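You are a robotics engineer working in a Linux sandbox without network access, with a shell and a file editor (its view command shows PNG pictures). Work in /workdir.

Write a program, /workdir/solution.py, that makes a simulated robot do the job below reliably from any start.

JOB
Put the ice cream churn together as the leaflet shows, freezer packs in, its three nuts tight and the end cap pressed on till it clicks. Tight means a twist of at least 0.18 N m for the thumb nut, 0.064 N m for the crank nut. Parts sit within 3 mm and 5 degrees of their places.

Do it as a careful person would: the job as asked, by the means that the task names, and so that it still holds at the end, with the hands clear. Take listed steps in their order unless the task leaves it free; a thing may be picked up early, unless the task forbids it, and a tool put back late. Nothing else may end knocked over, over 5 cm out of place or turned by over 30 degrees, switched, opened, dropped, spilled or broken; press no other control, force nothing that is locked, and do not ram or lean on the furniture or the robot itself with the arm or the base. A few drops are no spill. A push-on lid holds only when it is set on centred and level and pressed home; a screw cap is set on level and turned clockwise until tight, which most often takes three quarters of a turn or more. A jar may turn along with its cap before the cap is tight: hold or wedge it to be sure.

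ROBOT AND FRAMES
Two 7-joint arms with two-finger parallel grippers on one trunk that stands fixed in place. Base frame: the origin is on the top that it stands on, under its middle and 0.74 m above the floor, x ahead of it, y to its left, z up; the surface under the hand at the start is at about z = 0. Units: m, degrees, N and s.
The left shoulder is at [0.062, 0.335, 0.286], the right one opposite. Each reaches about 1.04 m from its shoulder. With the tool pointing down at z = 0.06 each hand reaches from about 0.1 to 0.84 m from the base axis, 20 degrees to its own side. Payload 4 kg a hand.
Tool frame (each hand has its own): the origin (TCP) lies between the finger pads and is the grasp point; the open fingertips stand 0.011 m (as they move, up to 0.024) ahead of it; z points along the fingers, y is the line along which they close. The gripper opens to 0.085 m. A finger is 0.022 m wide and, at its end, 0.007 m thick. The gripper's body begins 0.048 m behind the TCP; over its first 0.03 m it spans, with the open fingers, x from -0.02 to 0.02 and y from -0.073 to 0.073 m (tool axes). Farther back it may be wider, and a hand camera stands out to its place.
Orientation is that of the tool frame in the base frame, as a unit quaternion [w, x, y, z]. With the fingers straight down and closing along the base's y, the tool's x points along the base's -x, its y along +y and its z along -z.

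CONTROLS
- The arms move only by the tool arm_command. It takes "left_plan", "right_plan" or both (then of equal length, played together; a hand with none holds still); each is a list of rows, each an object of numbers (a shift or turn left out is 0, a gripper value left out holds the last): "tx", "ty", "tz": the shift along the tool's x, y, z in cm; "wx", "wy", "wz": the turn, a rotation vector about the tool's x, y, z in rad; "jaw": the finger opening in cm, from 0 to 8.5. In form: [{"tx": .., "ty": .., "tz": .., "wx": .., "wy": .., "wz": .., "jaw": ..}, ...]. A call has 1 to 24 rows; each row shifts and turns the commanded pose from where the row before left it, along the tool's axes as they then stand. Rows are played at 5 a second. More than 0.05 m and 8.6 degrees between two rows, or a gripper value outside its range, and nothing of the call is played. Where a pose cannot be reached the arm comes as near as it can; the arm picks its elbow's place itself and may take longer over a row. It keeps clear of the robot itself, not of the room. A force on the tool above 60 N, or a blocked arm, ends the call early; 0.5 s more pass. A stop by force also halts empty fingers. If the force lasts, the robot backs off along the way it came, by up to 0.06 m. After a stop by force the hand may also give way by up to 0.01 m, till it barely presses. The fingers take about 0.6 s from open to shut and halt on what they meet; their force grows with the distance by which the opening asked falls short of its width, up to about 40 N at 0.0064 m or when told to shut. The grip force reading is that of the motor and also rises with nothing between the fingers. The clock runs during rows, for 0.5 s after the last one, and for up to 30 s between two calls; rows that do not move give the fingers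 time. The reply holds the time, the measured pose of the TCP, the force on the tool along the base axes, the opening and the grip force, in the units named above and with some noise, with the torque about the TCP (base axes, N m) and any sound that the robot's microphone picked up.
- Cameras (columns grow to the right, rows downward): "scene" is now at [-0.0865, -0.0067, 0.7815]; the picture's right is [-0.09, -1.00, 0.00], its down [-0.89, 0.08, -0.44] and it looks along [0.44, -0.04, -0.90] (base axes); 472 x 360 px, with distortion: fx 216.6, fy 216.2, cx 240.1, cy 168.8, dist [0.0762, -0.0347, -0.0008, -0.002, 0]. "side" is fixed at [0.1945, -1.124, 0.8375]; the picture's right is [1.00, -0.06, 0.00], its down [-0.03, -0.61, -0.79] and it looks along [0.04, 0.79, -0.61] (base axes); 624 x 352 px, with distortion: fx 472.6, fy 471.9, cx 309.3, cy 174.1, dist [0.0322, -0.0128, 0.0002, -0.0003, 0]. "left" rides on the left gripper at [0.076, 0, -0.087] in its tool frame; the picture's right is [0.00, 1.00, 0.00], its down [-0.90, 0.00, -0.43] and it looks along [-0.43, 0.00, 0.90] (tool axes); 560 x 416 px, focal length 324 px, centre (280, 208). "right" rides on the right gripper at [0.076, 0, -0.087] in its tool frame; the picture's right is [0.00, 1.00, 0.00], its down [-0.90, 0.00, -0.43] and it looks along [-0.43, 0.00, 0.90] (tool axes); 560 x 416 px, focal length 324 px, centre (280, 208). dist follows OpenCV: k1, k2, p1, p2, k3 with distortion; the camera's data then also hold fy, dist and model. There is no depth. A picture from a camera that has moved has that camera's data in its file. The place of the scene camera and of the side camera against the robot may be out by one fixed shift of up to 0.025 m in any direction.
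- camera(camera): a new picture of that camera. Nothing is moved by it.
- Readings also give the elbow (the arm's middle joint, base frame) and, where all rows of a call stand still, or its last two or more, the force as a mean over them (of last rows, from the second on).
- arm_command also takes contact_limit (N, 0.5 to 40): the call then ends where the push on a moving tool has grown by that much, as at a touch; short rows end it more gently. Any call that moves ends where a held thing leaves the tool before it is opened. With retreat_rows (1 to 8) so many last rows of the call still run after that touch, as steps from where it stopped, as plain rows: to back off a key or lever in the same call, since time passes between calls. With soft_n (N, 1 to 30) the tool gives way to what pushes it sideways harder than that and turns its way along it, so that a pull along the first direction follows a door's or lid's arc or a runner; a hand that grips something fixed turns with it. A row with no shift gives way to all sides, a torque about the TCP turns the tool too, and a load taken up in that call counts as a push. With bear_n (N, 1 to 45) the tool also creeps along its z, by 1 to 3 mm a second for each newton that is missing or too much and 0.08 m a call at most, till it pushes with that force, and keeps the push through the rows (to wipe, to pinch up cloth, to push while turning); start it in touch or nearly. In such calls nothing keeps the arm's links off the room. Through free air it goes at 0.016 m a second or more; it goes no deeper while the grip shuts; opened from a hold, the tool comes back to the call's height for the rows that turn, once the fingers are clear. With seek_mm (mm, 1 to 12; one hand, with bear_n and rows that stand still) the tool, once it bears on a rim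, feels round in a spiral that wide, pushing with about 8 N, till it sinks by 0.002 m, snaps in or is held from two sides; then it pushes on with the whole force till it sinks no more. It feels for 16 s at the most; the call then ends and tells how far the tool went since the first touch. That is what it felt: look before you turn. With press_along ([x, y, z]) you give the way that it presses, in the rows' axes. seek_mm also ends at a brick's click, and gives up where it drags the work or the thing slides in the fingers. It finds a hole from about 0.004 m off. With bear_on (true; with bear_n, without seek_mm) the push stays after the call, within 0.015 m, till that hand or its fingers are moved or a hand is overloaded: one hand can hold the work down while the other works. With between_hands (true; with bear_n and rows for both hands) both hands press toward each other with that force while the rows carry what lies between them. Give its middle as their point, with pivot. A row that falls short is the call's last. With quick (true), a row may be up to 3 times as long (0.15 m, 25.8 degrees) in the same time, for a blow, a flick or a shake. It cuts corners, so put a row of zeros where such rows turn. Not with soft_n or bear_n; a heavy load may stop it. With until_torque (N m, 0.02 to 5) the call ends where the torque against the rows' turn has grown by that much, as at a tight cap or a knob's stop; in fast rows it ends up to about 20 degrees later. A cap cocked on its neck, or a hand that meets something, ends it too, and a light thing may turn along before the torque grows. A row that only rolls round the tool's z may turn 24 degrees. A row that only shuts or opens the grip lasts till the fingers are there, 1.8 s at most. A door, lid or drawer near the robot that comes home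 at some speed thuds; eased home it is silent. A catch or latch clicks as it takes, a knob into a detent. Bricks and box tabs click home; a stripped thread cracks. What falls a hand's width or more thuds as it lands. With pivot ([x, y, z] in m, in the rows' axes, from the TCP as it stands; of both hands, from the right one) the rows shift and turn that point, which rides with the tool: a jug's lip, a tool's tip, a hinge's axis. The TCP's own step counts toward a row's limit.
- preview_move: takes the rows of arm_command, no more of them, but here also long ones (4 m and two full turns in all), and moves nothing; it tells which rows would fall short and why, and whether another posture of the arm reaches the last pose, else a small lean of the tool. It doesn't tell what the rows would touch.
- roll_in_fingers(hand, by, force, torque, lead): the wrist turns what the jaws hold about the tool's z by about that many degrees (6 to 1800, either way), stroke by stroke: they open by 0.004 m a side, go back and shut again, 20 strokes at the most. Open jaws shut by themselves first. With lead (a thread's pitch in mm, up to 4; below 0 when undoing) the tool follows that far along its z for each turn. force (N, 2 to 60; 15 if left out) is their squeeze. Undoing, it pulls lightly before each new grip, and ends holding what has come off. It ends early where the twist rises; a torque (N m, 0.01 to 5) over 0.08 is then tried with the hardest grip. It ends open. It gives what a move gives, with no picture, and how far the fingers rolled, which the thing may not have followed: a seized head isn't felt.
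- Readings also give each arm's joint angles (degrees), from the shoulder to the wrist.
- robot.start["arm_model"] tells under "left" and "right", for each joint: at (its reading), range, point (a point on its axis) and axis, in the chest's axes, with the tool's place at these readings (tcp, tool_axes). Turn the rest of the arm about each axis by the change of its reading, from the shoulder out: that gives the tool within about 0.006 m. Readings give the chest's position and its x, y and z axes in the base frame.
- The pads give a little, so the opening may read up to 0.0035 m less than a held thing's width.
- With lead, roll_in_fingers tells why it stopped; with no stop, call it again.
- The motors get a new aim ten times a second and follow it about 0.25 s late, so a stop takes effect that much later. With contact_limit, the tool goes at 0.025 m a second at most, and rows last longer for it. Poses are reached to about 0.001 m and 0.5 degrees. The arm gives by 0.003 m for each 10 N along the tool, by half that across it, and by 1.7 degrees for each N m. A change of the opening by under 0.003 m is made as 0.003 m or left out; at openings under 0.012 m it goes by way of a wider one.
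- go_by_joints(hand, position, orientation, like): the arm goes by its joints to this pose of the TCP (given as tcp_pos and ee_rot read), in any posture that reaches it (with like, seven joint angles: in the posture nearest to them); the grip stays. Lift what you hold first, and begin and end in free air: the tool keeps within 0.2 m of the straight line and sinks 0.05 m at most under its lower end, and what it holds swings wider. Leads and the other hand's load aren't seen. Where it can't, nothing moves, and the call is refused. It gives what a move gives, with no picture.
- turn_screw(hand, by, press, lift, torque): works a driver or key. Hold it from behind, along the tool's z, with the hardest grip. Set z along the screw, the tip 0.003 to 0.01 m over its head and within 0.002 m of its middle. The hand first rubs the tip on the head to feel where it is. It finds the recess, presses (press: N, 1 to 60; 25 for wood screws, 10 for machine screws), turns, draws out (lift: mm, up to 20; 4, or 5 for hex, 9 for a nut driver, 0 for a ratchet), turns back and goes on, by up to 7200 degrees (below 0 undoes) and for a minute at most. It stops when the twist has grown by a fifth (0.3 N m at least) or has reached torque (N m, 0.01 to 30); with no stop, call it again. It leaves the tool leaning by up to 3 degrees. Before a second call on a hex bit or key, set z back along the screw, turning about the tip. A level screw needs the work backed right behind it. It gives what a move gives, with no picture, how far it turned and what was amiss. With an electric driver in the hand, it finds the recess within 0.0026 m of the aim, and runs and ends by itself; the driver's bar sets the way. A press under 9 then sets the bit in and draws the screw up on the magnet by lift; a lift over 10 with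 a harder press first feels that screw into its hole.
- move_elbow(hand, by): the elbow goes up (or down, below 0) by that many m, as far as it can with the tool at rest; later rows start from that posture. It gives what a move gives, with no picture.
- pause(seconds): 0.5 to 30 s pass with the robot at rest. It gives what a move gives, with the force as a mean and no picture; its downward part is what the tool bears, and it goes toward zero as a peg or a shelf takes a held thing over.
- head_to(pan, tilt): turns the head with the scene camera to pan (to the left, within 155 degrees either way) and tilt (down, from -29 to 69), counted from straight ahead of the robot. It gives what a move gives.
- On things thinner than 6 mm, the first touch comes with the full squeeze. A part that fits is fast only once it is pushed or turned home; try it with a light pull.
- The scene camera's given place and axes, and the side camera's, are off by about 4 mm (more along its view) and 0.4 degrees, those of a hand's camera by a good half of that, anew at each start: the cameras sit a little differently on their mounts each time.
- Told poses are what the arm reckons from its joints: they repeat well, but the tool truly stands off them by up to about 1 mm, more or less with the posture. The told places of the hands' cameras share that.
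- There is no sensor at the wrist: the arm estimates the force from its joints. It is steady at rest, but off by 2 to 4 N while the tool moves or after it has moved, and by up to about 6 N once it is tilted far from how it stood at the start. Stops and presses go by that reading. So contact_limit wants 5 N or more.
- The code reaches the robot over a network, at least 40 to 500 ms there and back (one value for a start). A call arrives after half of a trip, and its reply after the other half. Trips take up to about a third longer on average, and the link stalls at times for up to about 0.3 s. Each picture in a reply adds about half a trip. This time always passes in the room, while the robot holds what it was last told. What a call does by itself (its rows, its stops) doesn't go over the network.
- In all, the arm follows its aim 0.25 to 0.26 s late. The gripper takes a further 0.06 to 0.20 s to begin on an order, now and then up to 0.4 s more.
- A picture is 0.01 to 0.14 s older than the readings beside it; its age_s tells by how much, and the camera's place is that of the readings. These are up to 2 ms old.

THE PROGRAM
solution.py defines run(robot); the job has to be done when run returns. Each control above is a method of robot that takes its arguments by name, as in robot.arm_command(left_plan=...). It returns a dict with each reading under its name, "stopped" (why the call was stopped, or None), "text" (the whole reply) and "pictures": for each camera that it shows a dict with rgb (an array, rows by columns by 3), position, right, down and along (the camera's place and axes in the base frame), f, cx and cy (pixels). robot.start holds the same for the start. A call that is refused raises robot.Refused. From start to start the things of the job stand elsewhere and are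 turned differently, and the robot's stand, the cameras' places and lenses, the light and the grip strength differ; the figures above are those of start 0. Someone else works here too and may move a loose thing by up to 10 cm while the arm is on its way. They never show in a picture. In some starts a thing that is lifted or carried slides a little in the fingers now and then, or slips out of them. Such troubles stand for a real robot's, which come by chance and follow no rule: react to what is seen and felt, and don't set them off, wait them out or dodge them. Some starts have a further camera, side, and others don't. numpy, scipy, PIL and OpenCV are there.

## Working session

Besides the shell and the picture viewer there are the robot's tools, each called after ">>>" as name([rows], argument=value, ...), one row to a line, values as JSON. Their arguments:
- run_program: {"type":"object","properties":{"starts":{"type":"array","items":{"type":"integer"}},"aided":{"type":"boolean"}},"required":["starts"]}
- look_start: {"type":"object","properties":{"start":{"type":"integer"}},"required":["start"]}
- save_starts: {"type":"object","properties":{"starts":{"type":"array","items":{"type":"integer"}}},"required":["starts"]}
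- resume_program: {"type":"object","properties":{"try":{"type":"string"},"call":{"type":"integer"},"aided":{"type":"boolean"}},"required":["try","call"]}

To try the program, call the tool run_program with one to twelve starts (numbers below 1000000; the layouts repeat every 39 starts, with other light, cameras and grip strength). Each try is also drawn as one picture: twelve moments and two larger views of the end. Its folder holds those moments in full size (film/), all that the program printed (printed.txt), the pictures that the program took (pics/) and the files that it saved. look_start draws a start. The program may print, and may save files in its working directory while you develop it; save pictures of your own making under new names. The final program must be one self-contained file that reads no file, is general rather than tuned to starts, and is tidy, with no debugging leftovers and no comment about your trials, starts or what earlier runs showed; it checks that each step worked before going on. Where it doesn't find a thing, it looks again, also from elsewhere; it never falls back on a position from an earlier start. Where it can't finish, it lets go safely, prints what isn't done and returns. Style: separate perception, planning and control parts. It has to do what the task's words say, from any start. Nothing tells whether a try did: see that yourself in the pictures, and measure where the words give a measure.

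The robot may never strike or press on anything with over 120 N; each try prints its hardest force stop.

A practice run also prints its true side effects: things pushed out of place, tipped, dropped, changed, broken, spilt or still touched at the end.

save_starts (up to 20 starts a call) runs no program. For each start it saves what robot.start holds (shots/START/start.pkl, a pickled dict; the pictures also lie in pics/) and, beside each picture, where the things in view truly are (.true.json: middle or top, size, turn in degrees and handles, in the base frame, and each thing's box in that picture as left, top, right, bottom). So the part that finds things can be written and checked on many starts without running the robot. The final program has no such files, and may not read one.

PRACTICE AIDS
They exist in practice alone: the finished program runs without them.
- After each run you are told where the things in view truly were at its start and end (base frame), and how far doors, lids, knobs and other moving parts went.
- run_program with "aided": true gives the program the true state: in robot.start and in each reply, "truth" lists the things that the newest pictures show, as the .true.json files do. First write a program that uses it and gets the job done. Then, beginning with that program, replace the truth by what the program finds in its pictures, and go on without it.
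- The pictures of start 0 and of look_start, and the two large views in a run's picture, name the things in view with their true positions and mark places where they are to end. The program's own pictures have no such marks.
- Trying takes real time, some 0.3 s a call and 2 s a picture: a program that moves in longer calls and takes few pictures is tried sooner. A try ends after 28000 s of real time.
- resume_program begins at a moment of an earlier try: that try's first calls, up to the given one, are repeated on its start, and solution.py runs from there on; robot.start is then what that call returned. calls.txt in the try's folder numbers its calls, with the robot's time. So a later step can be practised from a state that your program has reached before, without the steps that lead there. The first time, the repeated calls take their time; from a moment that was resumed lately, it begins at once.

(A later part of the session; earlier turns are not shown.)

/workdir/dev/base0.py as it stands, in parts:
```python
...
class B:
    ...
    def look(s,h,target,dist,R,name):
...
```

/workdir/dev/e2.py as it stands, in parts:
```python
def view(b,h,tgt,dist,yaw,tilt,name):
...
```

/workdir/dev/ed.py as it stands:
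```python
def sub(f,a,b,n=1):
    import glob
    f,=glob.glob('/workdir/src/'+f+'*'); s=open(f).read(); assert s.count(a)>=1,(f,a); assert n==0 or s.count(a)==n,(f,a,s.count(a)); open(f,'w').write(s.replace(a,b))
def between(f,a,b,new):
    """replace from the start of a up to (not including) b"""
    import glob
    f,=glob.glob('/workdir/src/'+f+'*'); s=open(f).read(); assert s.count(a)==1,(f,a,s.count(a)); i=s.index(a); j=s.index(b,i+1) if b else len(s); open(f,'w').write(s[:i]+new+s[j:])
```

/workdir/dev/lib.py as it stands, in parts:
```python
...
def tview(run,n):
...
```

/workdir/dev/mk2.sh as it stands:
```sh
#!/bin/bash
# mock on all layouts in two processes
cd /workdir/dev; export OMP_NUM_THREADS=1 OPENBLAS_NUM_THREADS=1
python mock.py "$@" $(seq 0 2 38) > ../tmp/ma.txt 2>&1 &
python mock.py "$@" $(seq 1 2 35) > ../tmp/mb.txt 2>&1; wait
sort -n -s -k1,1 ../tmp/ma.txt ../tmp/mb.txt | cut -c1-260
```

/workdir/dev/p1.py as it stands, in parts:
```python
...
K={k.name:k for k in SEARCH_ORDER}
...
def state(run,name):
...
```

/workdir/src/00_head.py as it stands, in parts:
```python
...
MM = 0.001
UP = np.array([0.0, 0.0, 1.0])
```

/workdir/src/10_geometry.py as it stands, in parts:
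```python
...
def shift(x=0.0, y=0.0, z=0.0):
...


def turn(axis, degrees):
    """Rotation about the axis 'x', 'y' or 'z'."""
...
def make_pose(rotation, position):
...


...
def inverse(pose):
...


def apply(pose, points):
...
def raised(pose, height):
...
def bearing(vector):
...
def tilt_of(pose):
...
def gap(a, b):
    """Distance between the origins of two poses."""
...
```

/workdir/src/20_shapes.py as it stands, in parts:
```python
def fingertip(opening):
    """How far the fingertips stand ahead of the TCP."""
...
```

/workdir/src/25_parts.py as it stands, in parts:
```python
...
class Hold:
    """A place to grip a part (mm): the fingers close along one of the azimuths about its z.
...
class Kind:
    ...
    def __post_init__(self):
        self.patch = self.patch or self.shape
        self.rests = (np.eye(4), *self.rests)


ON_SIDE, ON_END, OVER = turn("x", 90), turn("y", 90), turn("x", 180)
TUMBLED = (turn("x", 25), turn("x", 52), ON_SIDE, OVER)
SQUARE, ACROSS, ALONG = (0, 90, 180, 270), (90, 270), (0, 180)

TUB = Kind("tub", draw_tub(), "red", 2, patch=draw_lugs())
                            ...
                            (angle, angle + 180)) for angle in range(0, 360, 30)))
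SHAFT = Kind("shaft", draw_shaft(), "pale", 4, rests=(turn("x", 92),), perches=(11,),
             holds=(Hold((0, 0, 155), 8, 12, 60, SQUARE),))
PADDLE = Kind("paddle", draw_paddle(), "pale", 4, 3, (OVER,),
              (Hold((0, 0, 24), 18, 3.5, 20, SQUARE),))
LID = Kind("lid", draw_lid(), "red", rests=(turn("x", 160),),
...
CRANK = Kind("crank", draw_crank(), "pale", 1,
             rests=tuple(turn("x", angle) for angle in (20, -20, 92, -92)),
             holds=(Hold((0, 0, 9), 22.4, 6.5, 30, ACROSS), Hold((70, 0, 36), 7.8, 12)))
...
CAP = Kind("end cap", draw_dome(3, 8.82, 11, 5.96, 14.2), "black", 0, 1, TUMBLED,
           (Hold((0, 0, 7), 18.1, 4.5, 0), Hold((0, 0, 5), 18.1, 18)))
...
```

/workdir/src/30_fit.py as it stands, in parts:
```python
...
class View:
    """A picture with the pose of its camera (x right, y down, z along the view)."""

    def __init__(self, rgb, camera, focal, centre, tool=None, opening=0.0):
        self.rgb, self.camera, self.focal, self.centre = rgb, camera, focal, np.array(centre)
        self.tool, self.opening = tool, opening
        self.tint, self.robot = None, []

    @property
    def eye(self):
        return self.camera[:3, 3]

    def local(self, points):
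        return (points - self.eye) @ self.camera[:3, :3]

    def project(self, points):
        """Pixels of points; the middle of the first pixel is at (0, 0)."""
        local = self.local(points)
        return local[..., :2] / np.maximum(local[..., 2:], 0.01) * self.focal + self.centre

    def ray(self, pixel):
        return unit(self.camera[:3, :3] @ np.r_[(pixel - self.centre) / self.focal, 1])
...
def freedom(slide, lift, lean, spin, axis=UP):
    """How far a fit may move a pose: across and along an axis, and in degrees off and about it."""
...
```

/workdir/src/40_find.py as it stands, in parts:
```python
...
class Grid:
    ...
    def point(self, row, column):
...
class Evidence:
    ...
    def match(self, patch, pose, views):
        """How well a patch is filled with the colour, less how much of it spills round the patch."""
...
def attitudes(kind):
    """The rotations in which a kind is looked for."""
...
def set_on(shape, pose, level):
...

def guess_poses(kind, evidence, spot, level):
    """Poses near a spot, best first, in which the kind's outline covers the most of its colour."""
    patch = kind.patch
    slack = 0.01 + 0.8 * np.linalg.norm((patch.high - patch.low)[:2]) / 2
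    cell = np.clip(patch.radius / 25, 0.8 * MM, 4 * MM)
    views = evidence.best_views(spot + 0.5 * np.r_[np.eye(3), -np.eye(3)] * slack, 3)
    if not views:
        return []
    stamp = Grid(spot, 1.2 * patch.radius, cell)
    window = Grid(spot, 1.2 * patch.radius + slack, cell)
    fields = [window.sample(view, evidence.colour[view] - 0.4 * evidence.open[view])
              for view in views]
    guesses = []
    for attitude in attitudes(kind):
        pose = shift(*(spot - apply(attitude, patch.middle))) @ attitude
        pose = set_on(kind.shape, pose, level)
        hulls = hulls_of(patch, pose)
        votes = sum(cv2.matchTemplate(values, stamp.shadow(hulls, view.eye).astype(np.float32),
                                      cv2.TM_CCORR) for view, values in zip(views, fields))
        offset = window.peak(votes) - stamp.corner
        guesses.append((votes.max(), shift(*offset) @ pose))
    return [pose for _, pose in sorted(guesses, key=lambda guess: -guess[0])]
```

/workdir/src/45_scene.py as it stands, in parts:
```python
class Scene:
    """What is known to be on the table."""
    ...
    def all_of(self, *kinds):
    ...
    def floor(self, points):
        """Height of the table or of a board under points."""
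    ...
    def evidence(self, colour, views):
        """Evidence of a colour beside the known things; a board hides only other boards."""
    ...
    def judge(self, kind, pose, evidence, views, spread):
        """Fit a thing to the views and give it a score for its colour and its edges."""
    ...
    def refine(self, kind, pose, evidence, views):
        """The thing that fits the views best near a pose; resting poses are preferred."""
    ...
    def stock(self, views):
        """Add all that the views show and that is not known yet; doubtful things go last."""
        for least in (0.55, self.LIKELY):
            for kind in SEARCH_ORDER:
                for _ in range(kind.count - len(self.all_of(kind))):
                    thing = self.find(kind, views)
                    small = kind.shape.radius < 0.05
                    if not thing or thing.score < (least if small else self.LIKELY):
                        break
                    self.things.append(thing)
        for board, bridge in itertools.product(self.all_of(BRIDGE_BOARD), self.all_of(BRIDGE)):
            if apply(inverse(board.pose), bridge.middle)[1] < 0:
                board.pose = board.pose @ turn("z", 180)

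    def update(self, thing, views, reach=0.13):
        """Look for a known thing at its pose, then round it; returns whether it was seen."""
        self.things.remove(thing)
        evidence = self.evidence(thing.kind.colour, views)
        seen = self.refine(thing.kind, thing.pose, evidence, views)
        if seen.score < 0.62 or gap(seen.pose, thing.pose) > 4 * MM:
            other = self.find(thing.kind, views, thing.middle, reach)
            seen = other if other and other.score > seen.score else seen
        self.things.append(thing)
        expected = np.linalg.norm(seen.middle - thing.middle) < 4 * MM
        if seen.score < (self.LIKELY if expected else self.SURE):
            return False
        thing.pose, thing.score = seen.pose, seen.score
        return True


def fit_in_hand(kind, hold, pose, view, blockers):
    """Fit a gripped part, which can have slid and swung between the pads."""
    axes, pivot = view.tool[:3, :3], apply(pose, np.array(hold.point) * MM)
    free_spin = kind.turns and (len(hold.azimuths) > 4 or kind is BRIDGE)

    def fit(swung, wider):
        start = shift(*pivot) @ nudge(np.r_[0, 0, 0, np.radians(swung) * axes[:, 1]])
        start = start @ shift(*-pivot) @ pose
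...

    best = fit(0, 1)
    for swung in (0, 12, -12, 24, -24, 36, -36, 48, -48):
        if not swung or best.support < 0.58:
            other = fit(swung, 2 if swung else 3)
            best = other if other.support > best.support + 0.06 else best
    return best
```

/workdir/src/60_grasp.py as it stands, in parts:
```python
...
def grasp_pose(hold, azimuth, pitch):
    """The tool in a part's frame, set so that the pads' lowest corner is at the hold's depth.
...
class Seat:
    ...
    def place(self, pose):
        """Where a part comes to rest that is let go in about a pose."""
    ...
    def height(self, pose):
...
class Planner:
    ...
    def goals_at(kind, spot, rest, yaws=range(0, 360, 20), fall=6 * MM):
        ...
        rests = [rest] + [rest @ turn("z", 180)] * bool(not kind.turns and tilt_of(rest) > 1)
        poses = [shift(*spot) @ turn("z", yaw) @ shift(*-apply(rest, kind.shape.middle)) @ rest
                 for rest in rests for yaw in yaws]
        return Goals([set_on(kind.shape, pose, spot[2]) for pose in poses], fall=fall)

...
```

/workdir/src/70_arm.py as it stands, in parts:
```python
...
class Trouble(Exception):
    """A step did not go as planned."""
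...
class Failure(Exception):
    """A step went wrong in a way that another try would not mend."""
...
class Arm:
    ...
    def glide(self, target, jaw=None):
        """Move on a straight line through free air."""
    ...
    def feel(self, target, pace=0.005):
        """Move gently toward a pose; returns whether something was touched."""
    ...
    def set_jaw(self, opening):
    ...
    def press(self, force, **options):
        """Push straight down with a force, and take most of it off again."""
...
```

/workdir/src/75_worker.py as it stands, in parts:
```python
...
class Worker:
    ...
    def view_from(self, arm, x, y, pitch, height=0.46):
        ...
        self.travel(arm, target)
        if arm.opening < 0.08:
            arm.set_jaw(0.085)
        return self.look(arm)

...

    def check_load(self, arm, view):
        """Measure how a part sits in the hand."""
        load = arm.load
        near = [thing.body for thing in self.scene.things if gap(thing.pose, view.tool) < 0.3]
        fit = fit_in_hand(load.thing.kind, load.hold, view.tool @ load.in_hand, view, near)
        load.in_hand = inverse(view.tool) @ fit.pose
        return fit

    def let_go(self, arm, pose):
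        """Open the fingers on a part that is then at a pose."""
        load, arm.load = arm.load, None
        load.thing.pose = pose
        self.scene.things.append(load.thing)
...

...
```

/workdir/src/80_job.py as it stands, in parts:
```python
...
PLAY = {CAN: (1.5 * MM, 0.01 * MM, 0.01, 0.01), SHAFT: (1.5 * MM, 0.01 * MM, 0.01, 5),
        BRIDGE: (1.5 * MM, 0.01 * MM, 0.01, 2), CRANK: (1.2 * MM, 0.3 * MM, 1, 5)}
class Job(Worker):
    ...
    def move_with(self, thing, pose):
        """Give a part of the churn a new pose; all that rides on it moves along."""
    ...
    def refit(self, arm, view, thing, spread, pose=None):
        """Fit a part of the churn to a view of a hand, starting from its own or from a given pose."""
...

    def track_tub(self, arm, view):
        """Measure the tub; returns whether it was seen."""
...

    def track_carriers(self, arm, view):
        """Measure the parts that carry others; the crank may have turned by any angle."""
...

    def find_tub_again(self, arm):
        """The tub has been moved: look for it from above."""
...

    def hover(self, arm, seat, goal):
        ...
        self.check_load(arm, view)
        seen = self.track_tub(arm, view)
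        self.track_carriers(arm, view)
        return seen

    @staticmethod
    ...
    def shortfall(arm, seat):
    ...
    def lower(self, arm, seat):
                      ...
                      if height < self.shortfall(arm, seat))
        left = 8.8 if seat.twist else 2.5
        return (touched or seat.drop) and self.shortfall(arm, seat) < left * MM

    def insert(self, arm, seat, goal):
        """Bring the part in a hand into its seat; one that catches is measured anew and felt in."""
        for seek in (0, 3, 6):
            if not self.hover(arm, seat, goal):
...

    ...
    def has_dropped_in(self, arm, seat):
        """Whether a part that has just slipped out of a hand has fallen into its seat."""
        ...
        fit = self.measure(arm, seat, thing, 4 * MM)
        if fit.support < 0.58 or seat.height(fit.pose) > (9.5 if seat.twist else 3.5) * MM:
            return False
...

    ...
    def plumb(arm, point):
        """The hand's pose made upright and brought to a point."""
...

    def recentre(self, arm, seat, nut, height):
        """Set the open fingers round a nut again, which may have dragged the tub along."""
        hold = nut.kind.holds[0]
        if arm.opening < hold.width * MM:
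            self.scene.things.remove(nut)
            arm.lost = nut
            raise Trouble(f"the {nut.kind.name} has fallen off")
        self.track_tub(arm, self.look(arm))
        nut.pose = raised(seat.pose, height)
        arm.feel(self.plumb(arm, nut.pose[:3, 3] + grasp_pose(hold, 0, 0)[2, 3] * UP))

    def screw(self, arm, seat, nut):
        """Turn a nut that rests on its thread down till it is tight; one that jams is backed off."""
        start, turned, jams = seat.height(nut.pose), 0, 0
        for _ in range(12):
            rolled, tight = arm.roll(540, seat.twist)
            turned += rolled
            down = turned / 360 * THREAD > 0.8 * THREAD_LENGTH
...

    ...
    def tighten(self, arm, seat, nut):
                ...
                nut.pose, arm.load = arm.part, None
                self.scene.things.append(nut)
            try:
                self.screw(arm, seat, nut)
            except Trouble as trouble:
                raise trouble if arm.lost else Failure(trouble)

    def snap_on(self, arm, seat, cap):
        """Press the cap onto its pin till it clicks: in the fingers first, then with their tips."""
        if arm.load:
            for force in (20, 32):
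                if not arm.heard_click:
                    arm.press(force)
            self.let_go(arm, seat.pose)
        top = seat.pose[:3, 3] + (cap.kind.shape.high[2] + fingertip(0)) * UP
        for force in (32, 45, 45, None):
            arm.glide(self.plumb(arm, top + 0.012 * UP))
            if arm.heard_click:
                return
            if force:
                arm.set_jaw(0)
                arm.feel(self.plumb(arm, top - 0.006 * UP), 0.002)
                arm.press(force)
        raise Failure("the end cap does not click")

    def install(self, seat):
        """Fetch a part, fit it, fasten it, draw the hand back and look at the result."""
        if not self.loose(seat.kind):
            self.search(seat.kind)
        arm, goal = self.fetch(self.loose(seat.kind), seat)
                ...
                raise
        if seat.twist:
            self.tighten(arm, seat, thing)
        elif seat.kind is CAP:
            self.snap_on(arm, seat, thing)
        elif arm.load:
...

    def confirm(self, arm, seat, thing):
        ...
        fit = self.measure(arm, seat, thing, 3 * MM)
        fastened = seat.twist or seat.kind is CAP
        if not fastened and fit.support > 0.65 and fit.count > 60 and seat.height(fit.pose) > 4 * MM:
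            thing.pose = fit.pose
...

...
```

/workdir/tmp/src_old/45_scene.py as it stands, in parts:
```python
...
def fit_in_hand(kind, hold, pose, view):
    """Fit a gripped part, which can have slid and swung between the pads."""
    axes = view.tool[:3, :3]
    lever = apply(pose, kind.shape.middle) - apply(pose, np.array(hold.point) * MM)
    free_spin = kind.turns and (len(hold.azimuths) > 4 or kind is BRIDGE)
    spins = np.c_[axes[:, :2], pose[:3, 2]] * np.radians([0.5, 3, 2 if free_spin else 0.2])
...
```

```bash
cd /workdir; cp -r src tmp/src_018; cd dev; export OMP_NUM_THREADS=1 OPENBLAS_NUM_THREADS=1; python - <<'E'
from ed import *
sub('75',"if arm.opening < 0.08:\n            arm.set_jaw(0.085)","if arm.opening < 0.08 and not arm.load:\n            arm.set_jaw(0.085)")
between('75','    def check_load','    def let_go','''    def check_load(self, arm, view):
        """Measure how a part sits in the hand; one that has swung far needs a new plan."""
        load = arm.load
        near = [thing.body for thing in self.scene.things if gap(thing.pose, view.tool) < 0.3]
        believed = view.tool @ load.in_hand
        fit = fit_in_hand(load.thing.kind, load.hold, believed, view, near)
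        load.in_hand = inverse(view.tool) @ fit.pose
        if tilt_of(inverse(believed) @ fit.pose) > 20:
            raise Trouble(f"the {load.thing.kind.name} sits askew in the hand")
        return fit

''')
sub('25','''        self.rests = (np.eye(4), *self.rests)
''','''        self.rests = (np.eye(4), *self.rests)

    @property
    def compact(self):
        """Whether it is so small and squat that its outline is much the same from all sides."""
        return self.shape.radius < 0.02
''')
sub('25','''rests=(turn("x", 92),), perches=(11,),
             holds=(Hold((0, 0, 155), 8, 12, 60, SQUARE),))''','''perches=(11,),
             rests=tuple(turn("x", angle) for angle in (25, 40, 55, 75, 92)),
             holds=(Hold((0, 0, 155), 8, 12, 60, SQUARE), Hold((0, 0, 135), 8, 12, 45, SQUARE),
                    *(Hold((0, 0, z), 8, 12, None, SQUARE) for z in (105, 75, 45))))''')
sub('45','''    def update(self, thing''','''    def tumbled(self, thing, evidence, views):
        """A compact thing in the attitude that fits the views best at its place."""
        kind, level = thing.kind, self.floor(thing.middle)
        poses = [set_on(kind.shape, centred(kind.shape, attitude, thing.middle), level)
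                 for attitude in attitudes(kind)]
        spread = freedom(2.5 * MM, 1 * MM, 4, 8)
        options = sorted((self.judge(kind, pose, evidence, views, spread) for pose in poses),
                         key=lambda option: -option.score)
        best = max((self.refine(kind, option.pose, evidence, views) for option in options[:3]),
                   key=lambda option: option.score)
        return best if best.score > thing.score + 0.02 else thing

    def update(self, thing''')
sub('45','''        self.things.append(thing)
        expected''','''        if thing.kind.compact:
            seen = self.tumbled(seen, evidence, views)
        self.things.append(thing)
        expected''')
sub('40','''def guess_poses(''','''def centred(shape, attitude, point):
    """The pose of a shape in an attitude with its middle at a point."""
    return shift(*point - apply(attitude, shape.middle)) @ attitude


def guess_poses(''')
sub('40','''        pose = shift(*(spot - apply(attitude, patch.middle))) @ attitude
        pose = set_on(kind.shape, pose, level)
''','''        pose = set_on(kind.shape, centred(patch, attitude, spot), level)
''')
sub('60','''        poses = [shift(*spot) @ turn("z", yaw) @ shift(*-apply(rest, kind.shape.middle)) @ rest
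                 for rest in rests for yaw in yaws]''','''        poses = [centred(kind.shape, turn("z", yaw) @ rest, spot) for rest in rests for yaw in yaws]''')
sub('45','''    axes, pivot = view.tool[:3, :3], apply(pose, np.array(hold.point) * MM)
''','''    axes = view.tool[:3, :3]
    pivot = apply(pose, kind.shape.middle if kind.compact else np.array(hold.point) * MM)
''')
between('45','    best = fit(0, 1)',None,'''    best = fit(0, 1)
    others = [fit(0, 3)]
    if kind.compact:
        others += [fit(swung, 2) for swung in range(20, 360, 20)]
    elif max(best.support, others[0].support) < 0.58:
        others += [fit(swung, 2) for swung in (12, -12, 24, -24, 36, -36, 48, -48)]
    other = max(others, key=lambda other: other.support)
    return other if other.support > best.support + 0.06 else best
''')
between('80','    def track_tub','    def find_tub_again','''    def track(self, arm, view, thing, spread, elsewhere=()):
        """Measure a part of the churn at its pose, or else at others; returns whether it was seen."""
        fit = self.refit(arm, view, thing, spread)
        if elsewhere and fit.support < 0.55:
            fit = max((self.refit(arm, view, thing, 2 * spread, pose) for pose in elsewhere),
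                      key=lambda fit: fit.support * (fit.count > 60))
        seen = fit.support > 0.55 and fit.count > 25
        if seen:
            self.move_with(thing, fit.pose)
        return seen

    def track_tub(self, arm, view):
        """Measure the tub, which may have been dragged a little."""
        tub, steps = self.churn[0], (-0.024, -0.012, 0, 0.012, 0.024)
        elsewhere = [shift(x, y) @ tub.pose @ turn("z", yaw)
                     for x, y, yaw in itertools.product(steps, steps, (-8, 0, 8))]
        return self.track(arm, view, tub, freedom(3 * MM, 0.01 * MM, 0.01, 2), elsewhere)

    def track_churn(self, arm, view):
        """Measure the tub and the parts that carry others; returns those that were seen."""
        seen = self.churn[:1] * self.track_tub(arm, view)
        for thing in [thing for thing in self.churn if thing.kind in PLAY]:
            turned = [thing.pose @ turn("z", yaw) for yaw in range(0, 360, 12) if thing.kind is CRANK]
            seen += [thing] * self.track(arm, view, thing, freedom(*PLAY[thing.kind]), turned)
        return seen

''')
sub('80','''        seen = self.track_tub(arm, view)
        self.track_carriers(arm, view)
        return seen
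''','''        return bool({self.churn[0], seat.parent} & set(self.track_churn(arm, view)))
''')
sub('80','''        self.track_tub(arm, view)
        self.track_carriers(arm, view)
''','''        self.track_churn(arm, view)
''')
sub('80','''        left = 8.8 if seat.twist else 2.5
        return (touched or seat.drop) and self.shortfall(arm, seat) < left * MM
''','''        if seat.twist:
            return touched and self.shortfall(arm, seat) < 10 * MM
        return arm.heard_click or self.shortfall(arm, seat) < 2.5 * MM
''')
sub('80','for seek in (0, 3, 6):','for seek in (0, 0, 2) if seat.twist else (0, 3, 6):')
between('80','    def recentre','    def screw','''    def recentre(self, arm, seat, nut, height):
        """Set the open fingers round a nut again, which may have dragged the tub along."""
        hold = nut.kind.holds[0]
        if arm.opening < hold.width * MM:
            self.scene.things.remove(nut)
            arm.lost = nut
            if not self.has_dropped_in(arm, seat):
                raise Trouble(f"the {nut.kind.name} has fallen off")
        elif not self.track_tub(arm, self.look(arm)):
            return
        nut.pose = raised(seat.pose, height)
        tool = self.plumb(arm, nut.pose[:3, 3] + grasp_pose(hold, 0, 0)[2, 3] * UP)
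        if arm.pose[2, 3] > tool[2, 3] + 0.015:
            arm.glide(raised(tool, 0.025), jaw=(hold.width + 12) * MM)
        arm.feel(tool)

''')
sub('80','''                self.scene.things.append(nut)
            try:
''','''                self.scene.things.append(nut)
            else:
                self.recentre(arm, seat, nut, seat.height(nut.pose))
            try:
''')
between('80','    def snap_on','    def install(','''    def snap_on(self, arm, seat, cap):
        """Press the cap onto its pin till it clicks: in the fingers first, then with their tips."""
        if arm.load:
            if not arm.heard_click:
                arm.press(20)
            self.let_go(arm, seat.pose)
        for force in (30, 45, 45):
            if arm.heard_click:
                return
            self.scene.things.remove(cap)
            arm.lost = cap
            if not self.has_dropped_in(arm, seat):
                raise Trouble("the end cap has fallen off")
            top = cap.pose[:3, 3] + (cap.kind.shape.high[2] + fingertip(0)) * UP
            arm.glide(self.plumb(arm, top + 0.02 * UP), jaw=0)
            arm.feel(self.plumb(arm, top - 0.008 * UP), 0.002)
            arm.press(force)
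            arm.glide(raised(arm.pose, 0.02))
        if not arm.heard_click:
            raise Failure("the end cap does not click")

''')
sub('80','''        if fit.support < 0.58 or seat.height(fit.pose) > (9.5 if seat.twist else 3.5) * MM:''','''        if fit.support < 0.58 or seat.height(fit.pose) > (9.5 if seat.fastened else 3.5) * MM:''')
sub('80','''        fastened = seat.twist or seat.kind is CAP
        if not fastened and fit.support > 0.65 and fit.count > 60 and seat.height(fit.pose) > 4 * MM:''','''        seen = fit.support > 0.65 and fit.count > 60
        if seen and not seat.fastened and seat.height(fit.pose) > 4 * MM:''')
sub('60','''    @property
    def goals(self):''','''    @property
    def fastened(self):
        return bool(self.twist) or self.kind is CAP

    @property
    def goals(self):''')
E
cat > c2.py <<'E'
# replay updates of compact things with the tumble search
from p1 import *
import re
for d in sorted(glob.glob(f'/workdir/runs/{sys.argv[1]}')):
    run=d.split('/')[-1]; n_ok=0
    for l in open(d+'/log.txt'):
        m=re.match(r'\s+update v(\d+) (.*) True \[(\S+) (\S+) (\S+)\]\[(\S+) (\S+) (\S+)\]',l)
        if not m or not K[m[2]].compact: continue
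        v=tview(run,int(m[1])); job=state(run,'01'); sc=job.scene; sc.things[:]=v.things
        if sc.table.shape!=Scene().table.shape: sc.table=Scene().table
        t=min(sc.all_of(K[m[2]]),key=lambda t:gap(t.pose,v.tool)); sc.things.remove(t)
        dl=np.array(m.groups()[2:],float); p=make_pose(Rotation.from_rotvec(np.radians(dl[3:])).as_matrix()@t.pose[:3,:3],t.pose[:3,3]+dl[:3]*MM)
        ev=sc.evidence(t.kind.colour,[v]); a=sc.refine(t.kind,p,ev,[v]); t0=time.time(); b=sc.tumbled(a,ev,[v]); ch=tilt_of(inverse(a.pose)@b.pose)
        if ch>8: print(run,m[1],m[2],f'{tilt_of(a.pose):.0f}/{bearing(a.pose[:3,2]):.0f} {a.score:.3f} -> {tilt_of(b.pose):.0f}/{bearing(b.pose[:3,2]):.0f} {b.score:.3f} {time.time()-t0:.1f}s',flush=True)
E
(timeout 550 python c2.py '018_*' > ../tmp/a.txt 2>&1 & timeout 550 python c2.py '017_*' > ../tmp/b.txt 2>&1; wait); tail -20 ../tmp/a.txt; tail -20 ../tmp/b.txt
```

```text
018_start43 93 end cap 89/-84 0.689 -> 89/177 0.729 0.8s
018_start43 95 end cap 89/-2 0.675 -> 91/178 0.720 0.8s
018_start43 95 end cap 0/-102 0.685 -> 91/178 0.715 0.7s
018_start43 97 end cap 0/-7 0.693 -> 89/-180 0.786 0.5s
017_start33 62 thumb nut 0/-19 0.765 -> 180/167 0.835 0.7s
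017_start33 64 thumb nut 0/-17 0.766 -> 179/157 0.825 0.7s
017_start33 65 thumb nut 180/75 -0.010 -> 0/-132 0.030 0.7s
```

```bash
cd /workdir; ls; wc -l src/*; cat build.sh; cat mk2.sh; ls tmp | head -50; ps aux | grep python | head
```

```text
build.sh
dev
log.txt
pics
runs
shots
solution.py
src
start0
tmp
    18 src/00_head.py
   215 src/10_geometry.py
    57 src/20_shapes.py
   209 src/25_parts.py
   189 src/30_fit.py
    43 src/35_mount.py
   209 src/40_find.py
   247 src/45_scene.py
    73 src/50_kinematics.py
   177 src/55_space.py
   432 src/60_grasp.py
   153 src/70_arm.py
   259 src/75_worker.py
   362 src/80_job.py
  2643 total
#!/bin/bash
cd /workdir; cat src/*.py "$@" > solution.py
a.txt
allt.pkl
b.txt
found0.pkl
found1.pkl
found12.pkl
found16.pkl
found19.pkl
found21.pkl
found24.pkl
found29.pkl
found30.pkl
found38.pkl
found4.pkl
found5.pkl
found7.pkl
found9.pkl
log.txt
m.png
m2.png
ma.txt
mb.txt
mk.txt
mock
scenes.pkl
scenes0.png
scenes1.png
scenes2.png
scenes3.png
src_017
src_018
src_old
agent     3966  0.0  0.0   4320  2680 ?        S    08:36   0:00 grep pythoncat: mk2.sh: No such file or directory
```

```bash
cd /workdir; cat src/80_job.py
```

```text
# ======================================================================================
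# The job
# ======================================================================================

# The leaflet's steps in their order.
SEATS = (Seat(CAN, TUB, shift(z=FLOOR), 9, 140),
         Seat(SHAFT, CAN, shift(z=5), 13, 135, SQUARE),
         *(Seat(PADDLE, SHAFT, shift(z=z), 180 - z, 205 - z, SQUARE, drop=93 - z, aside=35)
           for z in (18, 46, 74)),
         Seat(LID, CAN, shift(z=112), 67, 95, aside=55),
         *(Seat(PACK, TUB, sleeve @ shift(z=FLOOR), 23, 160, ACROSS) for sleeve in SLEEVES),
         Seat(BRIDGE, TUB, shift(z=149.5), 47, 80, ALONG),
         *(Seat(THUMB_NUT, TUB, stud @ shift(z=157.3), 10.7, 50, twist=0.22) for stud in STUDS),
         Seat(BUSHING, BRIDGE, shift(z=-0.3), 48, 75, aside=20),
         Seat(CRANK, SHAFT, shift(z=150), 30, 60, SQUARE, aside=20),
         Seat(GRIP, CRANK, CRANK_PIN @ shift(z=7.7), 56, 80, aside=20),
         Seat(CRANK_NUT, CRANK, shift(z=17.5), 12.5, 63, twist=0.09),
         Seat(CAP, CRANK, CRANK_PIN @ shift(z=54), 10, 45))

# How far the parts that carry others can stand off their seats: slide, lift, lean and spin.
PLAY = {CAN: (1.5 * MM, 0.01 * MM, 0.01, 0.01), SHAFT: (1.5 * MM, 0.01 * MM, 0.01, 5),
        BRIDGE: (1.5 * MM, 0.01 * MM, 0.01, 2), CRANK: (1.2 * MM, 0.3 * MM, 1, 5)}


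class Job(Worker):
    """The assembly of the churn."""

    def __init__(self, robot):
        super().__init__(robot)
        self.churn = []

    def built(self, kind):
        return next(thing for thing in self.churn if thing.kind is kind)

    def loose(self, kind):
        return [thing for thing in self.scene.all_of(kind) if thing not in self.churn]

    def prepared(self, seat):
        """A seat bound to its carrier, with the arms and the turns that can serve it."""
        seat = replace(seat, parent=self.built(seat.carrier))
        if seat.kind is CRANK:
            holds = {yaw: cheapest(self.planner.steadying(arm, seat.pose @ turn("z", yaw))
                                   for arm in self.arms) for yaw in seat.yaws}
            best = cheapest(holds.values())
            seat.yaws = tuple(yaw for yaw, hold in holds.items()
                              if not best or (hold and hold.cost < best.cost + 3))
        if seat.kind is CRANK_NUT:
            holds = [self.planner.steadying(arm, seat.parent.pose) for arm in self.arms]
            best = cheapest(holds)
            seat.arms = tuple(arm for arm, hold in zip(self.arms, holds)
                              if hold and hold.cost < best.cost + 4)
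        seat.arms = self.planner.finishers(seat)
        if not seat.arms:
            raise Trouble(f"the place of the {seat.kind.name} is out of reach")
        return seat

    def move_with(self, thing, pose):
        """Give a part of the churn a new pose; all that rides on it moves along."""
        motion = pose @ np.linalg.inv(thing.pose)
        riders = [part for part, seat in zip(self.churn[1:], SEATS)
                  if thing.kind is TUB or seat.carrier is thing.kind is CRANK]
        for part in [thing, *riders]:
            part.pose = motion @ part.pose

    def refit(self, arm, view, thing, spread, pose=None):
        """Fit a part of the churn to a view of a hand, starting from its own or from a given pose."""
        other = self.other(arm)
        blockers = [part.body for part in self.churn if part is not thing]
        blockers.append((gripper_shape(round(2 * other.opening / MM)), other.pose))
        if arm.load:
            blockers.append((arm.load.thing.kind.shape, view.tool @ arm.load.in_hand))
        return fit_shape(thing.kind.shape, thing.pose if pose is None else pose, [view], spread,
                         blockers)

    def track(self, arm, view, thing, spread, elsewhere=()):
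        """Measure a part of the churn at its pose, or else at others; returns whether it was seen."""
        fit = self.refit(arm, view, thing, spread)
        if elsewhere and fit.support < 0.55:
            fit = max((self.refit(arm, view, thing, 2 * spread, pose) for pose in elsewhere),
                      key=lambda fit: fit.support * (fit.count > 60))
        seen = fit.support > 0.55 and fit.count > 25
        if seen:
            self.move_with(thing, fit.pose)
        return seen

    def track_tub(self, arm, view):
        """Measure the tub, which may have been dragged a little."""
        tub, steps = self.churn[0], (-0.024, -0.012, 0, 0.012, 0.024)
        elsewhere = [shift(x, y) @ tub.pose @ turn("z", yaw)
                     for x, y, yaw in itertools.product(steps, steps, (-8, 0, 8))]
        return self.track(arm, view, tub, freedom(3 * MM, 0.01 * MM, 0.01, 2), elsewhere)

    def track_churn(self, arm, view):
        """Measure the tub and the parts that carry others; returns those that were seen."""
        seen = self.churn[:1] * self.track_tub(arm, view)
        for thing in [thing for thing in self.churn if thing.kind in PLAY]:
            turned = [thing.pose @ turn("z", yaw) for yaw in range(0, 360, 12) if thing.kind is CRANK]
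            seen += [thing] * self.track(arm, view, thing, freedom(*PLAY[thing.kind]), turned)
        return seen

    def find_tub_again(self, arm):
        """The tub has been moved: look for it from above."""
        tub = self.churn[0]
        views = self.overlook(arm, tub.pose[:3, 3])
        known, self.scene.things = self.scene.things, [
            thing for thing in self.scene.things if thing not in self.churn]
        found = self.scene.find(TUB, views, tub.middle, 0.25)
        self.scene.things = known
        if found and found.score > Scene.SURE:
            flip = 180 * (found.pose[:3, 0] @ tub.pose[:3, 0] < 0)
            self.move_with(tub, found.pose @ turn("z", flip))

    def hover(self, arm, seat, goal):
        """Bring the part in a hand over its seat, and measure both from there."""
        tool = raised(seat.nearest(goal), seat.goals.rise) @ inverse(arm.load.in_hand)
        spot = shift(*-seat.aside * MM * unit(tool[:3, 0] * [1, 1, 0])) @ tool
        if arm.kinematics.solve(spot) is None or self.planner.route(arm, spot) is None:
            spot = tool
        with self.on_trial(arm, raised(tool, -seat.goals.rise)):
            self.travel(arm, spot)
        view = self.look(arm)
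        self.check_load(arm, view)
        return bool({self.churn[0], seat.parent} & set(self.track_churn(arm, view)))

    @staticmethod
    def over_seat(arm, seat, height):
        """The pose of the tool that holds its part at a height over the place of release."""
        return raised(seat.nearest(arm.part), height) @ inverse(arm.load.in_hand)

    @staticmethod
    def shortfall(arm, seat):
        return arm.part[2, 3] - seat.nearest(arm.part)[2, 3]

    def lower(self, arm, seat):
        """Lower the part in a hand till it touches; returns whether it got to where it should."""
        entry = (seat.entry - seat.drop) * MM
        stages = [(entry + 0.012, 0.005), (entry + 0.003, 0.003), (min(entry, 0.012) - 0.004, 0.004),
                  (0 if seat.drop else -0.007, 0.002)]
        touched = any(arm.feel(self.over_seat(arm, seat, height), pace) for height, pace in stages
                      if height < self.shortfall(arm, seat))
        if seat.twist:
            return touched and self.shortfall(arm, seat) < 10 * MM
        return arm.heard_click or self.shortfall(arm, seat) < 2.5 * MM

    def insert(self, arm, seat, goal):
        """Bring the part in a hand into its seat; one that catches is measured anew and felt in."""
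        for seek in (0, 0, 2) if seat.twist else (0, 3, 6):
            if not self.hover(arm, seat, goal):
                self.find_tub_again(arm)
                continue
            goal = seat.nearest(arm.part)
            arm.glide(self.over_seat(arm, seat, seat.goals.rise))
            if self.lower(arm, seat):
                return
            if seek and self.shortfall(arm, seat) > 0:
                before = arm.pose
                arm.press(9, seek_mm=seek)
                if before[2, 3] - arm.pose[2, 3] > 1.5 * MM and self.lower(arm, seat):
                    return
            arm.feel(raised(arm.pose, seat.goals.rise - self.shortfall(arm, seat)))
        raise Trouble(f"the {seat.kind.name} does not go into its place")

    def measure(self, arm, seat, thing, lift):
        """Fit a part that has been let go at its seat, or within about lift of its height."""
        view = self.look(arm)
        self.track_churn(arm, view)
        spread = freedom(1.5 * MM, lift, 2, 2 if thing.kind.turns else 0.01)
        return self.refit(arm, view, thing, spread, seat.place(thing.pose))

    def has_dropped_in(self, arm, seat):
        """Whether a part that has just slipped out of a hand has fallen into its seat."""
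        thing = arm.lost
        if np.linalg.norm((thing.pose - seat.pose)[:2, 3]) > 0.008:
            return False
        arm.feel(raised(arm.pose, max(0.05 - seat.height(thing.pose), 0.02)))
        arm.set_jaw(0.05)
        fit = self.measure(arm, seat, thing, 4 * MM)
        if fit.support < 0.58 or seat.height(fit.pose) > (9.5 if seat.fastened else 3.5) * MM:
            return False
        thing.pose, arm.lost = fit.pose, None
        self.scene.things.append(thing)
        return True

    @staticmethod
    def plumb(arm, point):
        """The hand's pose made upright and brought to a point."""
        return make_pose((levelled(arm.pose @ OVER) @ OVER)[:3, :3], point)

    def recentre(self, arm, seat, nut, height):
        """Set the open fingers round a nut again, which may have dragged the tub along."""
        hold = nut.kind.holds[0]
        if arm.opening < hold.width * MM:
            self.scene.things.remove(nut)
            arm.lost = nut
            if not self.has_dropped_in(arm, seat):
                raise Trouble(f"the {nut.kind.name} has fallen off")
        elif not self.track_tub(arm, self.look(arm)):
            return
        nut.pose = raised(seat.pose, height)
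        tool = self.plumb(arm, nut.pose[:3, 3] + grasp_pose(hold, 0, 0)[2, 3] * UP)
        if arm.pose[2, 3] > tool[2, 3] + 0.015:
            arm.glide(raised(tool, 0.025), jaw=(hold.width + 12) * MM)
        arm.feel(tool)

    def screw(self, arm, seat, nut):
        """Turn a nut that rests on its thread down till it is tight; one that jams is backed off."""
        start, turned, jams = seat.height(nut.pose), 0, 0
        for _ in range(12):
            rolled, tight = arm.roll(540, seat.twist)
            turned += rolled
            down = turned / 360 * THREAD > 0.8 * THREAD_LENGTH
            jams = (jams + 1) * (tight and not down)
            if jams == 2:
                turned, jams = max(turned + arm.roll(-400, 2 * seat.twist)[0], 0), 0
            self.recentre(arm, seat, nut, max(start - turned / 360 * THREAD, 0) * (not down))
            if tight and down:
                arm.roll(60, 1.35 * seat.twist)
                return
        raise Failure(f"the {nut.kind.name} does not get tight")

    @contextmanager
    def crank_held(self, arm):
        """The crank would turn along with its nut, so the other hand forks its grip."""
        for attempt in range(3):
            hold = self.planner.steadying(arm, self.built(CRANK).pose)
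            if hold is None:
                raise Trouble("the crank cannot be held")
            try:
                with self.on_trial(hold.arm, hold.tool):
                    hold.arm.set_jaw(hold.opening)
                    self.travel(hold.arm, hold.standoff)
                    self.close_on(hold)
                break
            except Trouble:
                if attempt == 2:
                    raise
        hold.arm.set_jaw(hold.arm.opening + 3.2 * MM)
        try:
            yield
        finally:
            hold.arm.set_jaw(hold.opening)
            hold.arm.glide(hold.standoff)

    def tighten(self, arm, seat, nut):
        """Make a nut tight that has been set on its thread."""
        if arm.load:
            self.check_load(arm, self.look(arm))
            if max(tilt_of(arm.part), 180 - tilt_of(arm.pose)) > 6:
                arm.feel(raised(arm.pose, 0.04))
                raise Trouble(f"the {nut.kind.name} sits askew")
        with self.crank_held(arm) if seat.kind is CRANK_NUT else nullcontext():
            if arm.load:
                nut.pose, arm.load = arm.part, None
                self.scene.things.append(nut)
            else:
                self.recentre(arm, seat, nut, seat.height(nut.pose))
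            try:
                self.screw(arm, seat, nut)
            except Trouble as trouble:
                raise trouble if arm.lost else Failure(trouble)

    def snap_on(self, arm, seat, cap):
        """Press the cap onto its pin till it clicks: in the fingers first, then with their tips."""
        if arm.load:
            if not arm.heard_click:
                arm.press(20)
            self.let_go(arm, seat.pose)
        for force in (30, 45, 45):
            if arm.heard_click:
                return
            self.scene.things.remove(cap)
            arm.lost = cap
            if not self.has_dropped_in(arm, seat):
                raise Trouble("the end cap has fallen off")
            top = cap.pose[:3, 3] + (cap.kind.shape.high[2] + fingertip(0)) * UP
            arm.glide(self.plumb(arm, top + 0.02 * UP), jaw=0)
            arm.feel(self.plumb(arm, top - 0.008 * UP), 0.002)
            arm.press(force)
            arm.glide(raised(arm.pose, 0.02))
        if not arm.heard_click:
            raise Failure("the end cap does not click")

    def install(self, seat):
        """Fetch a part, fit it, fasten it, draw the hand back and look at the result."""
        if not self.loose(seat.kind):
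            self.search(seat.kind)
        arm, goal = self.fetch(self.loose(seat.kind), seat)
        thing, arm.heard_click = arm.load.thing, False
        try:
            self.insert(arm, seat, goal)
        except Trouble:
            if not (arm.lost and self.has_dropped_in(arm, seat)):
                raise
        if seat.twist:
            self.tighten(arm, seat, thing)
        elif seat.kind is CAP:
            self.snap_on(arm, seat, thing)
        elif arm.load:
            if seat.kind is LID:
                arm.press(20)
            self.let_go(arm, seat.place(arm.part))
        self.churn.append(thing)
        arm.glide(raised(arm.pose, 0.05))
        self.confirm(arm, seat, thing)

    def confirm(self, arm, seat, thing):
        """A part that is seen to stand off its seat counts as loose again."""
        fit = self.measure(arm, seat, thing, 3 * MM)
        seen = fit.support > 0.65 and fit.count > 60
        if seen and not seat.fastened and seat.height(fit.pose) > 4 * MM:
            thing.pose = fit.pose
            self.churn.remove(thing)
            raise Trouble(f"the {thing.kind.name} is not down in its place")

    def persist(self, action, attempts):
        """Try an action, and after trouble put things in order and try again."""
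        for attempt in range(attempts):
            try:
                self.recover()
                return action()
            except Trouble:
                if attempt == attempts - 1:
                    raise

    def begin(self):
        self.take_stock()
        if not self.scene.all_of(TUB):
            raise Trouble("the tub is nowhere to be seen")
        self.churn = self.scene.all_of(TUB)

    def install_next(self, count):
        """Fit the next part, unless the churn already has count parts."""
        if len(self.churn) < count:
            self.install(self.prepared(SEATS[len(self.churn) - 1]))

    def assemble(self):
        if not self.churn:
            self.persist(self.begin, 2)
        while len(self.churn) <= len(SEATS):
            self.persist(partial(self.install_next, len(self.churn) + 1), 8)

    def withdraw(self):
        """Put down what is held and take both hands away."""
        for arm in self.arms:
            arm.lost = None
        for arm in self.arms:
            self.persist(lambda: self.park(arm), 3)


def run(robot):
    job = Job(robot)
    try:
        job.assemble()
    except Exception as trouble:
        undone = [seat.kind.name for seat in SEATS[max(len(job.churn) - 1, 0):]]
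        print(f"Stopped, because {trouble}. Not fitted: {', '.join(undone)}.")
    try:
        job.withdraw()
    except Trouble as trouble:
        print(f"The hands are not clear, because {trouble}.")
```

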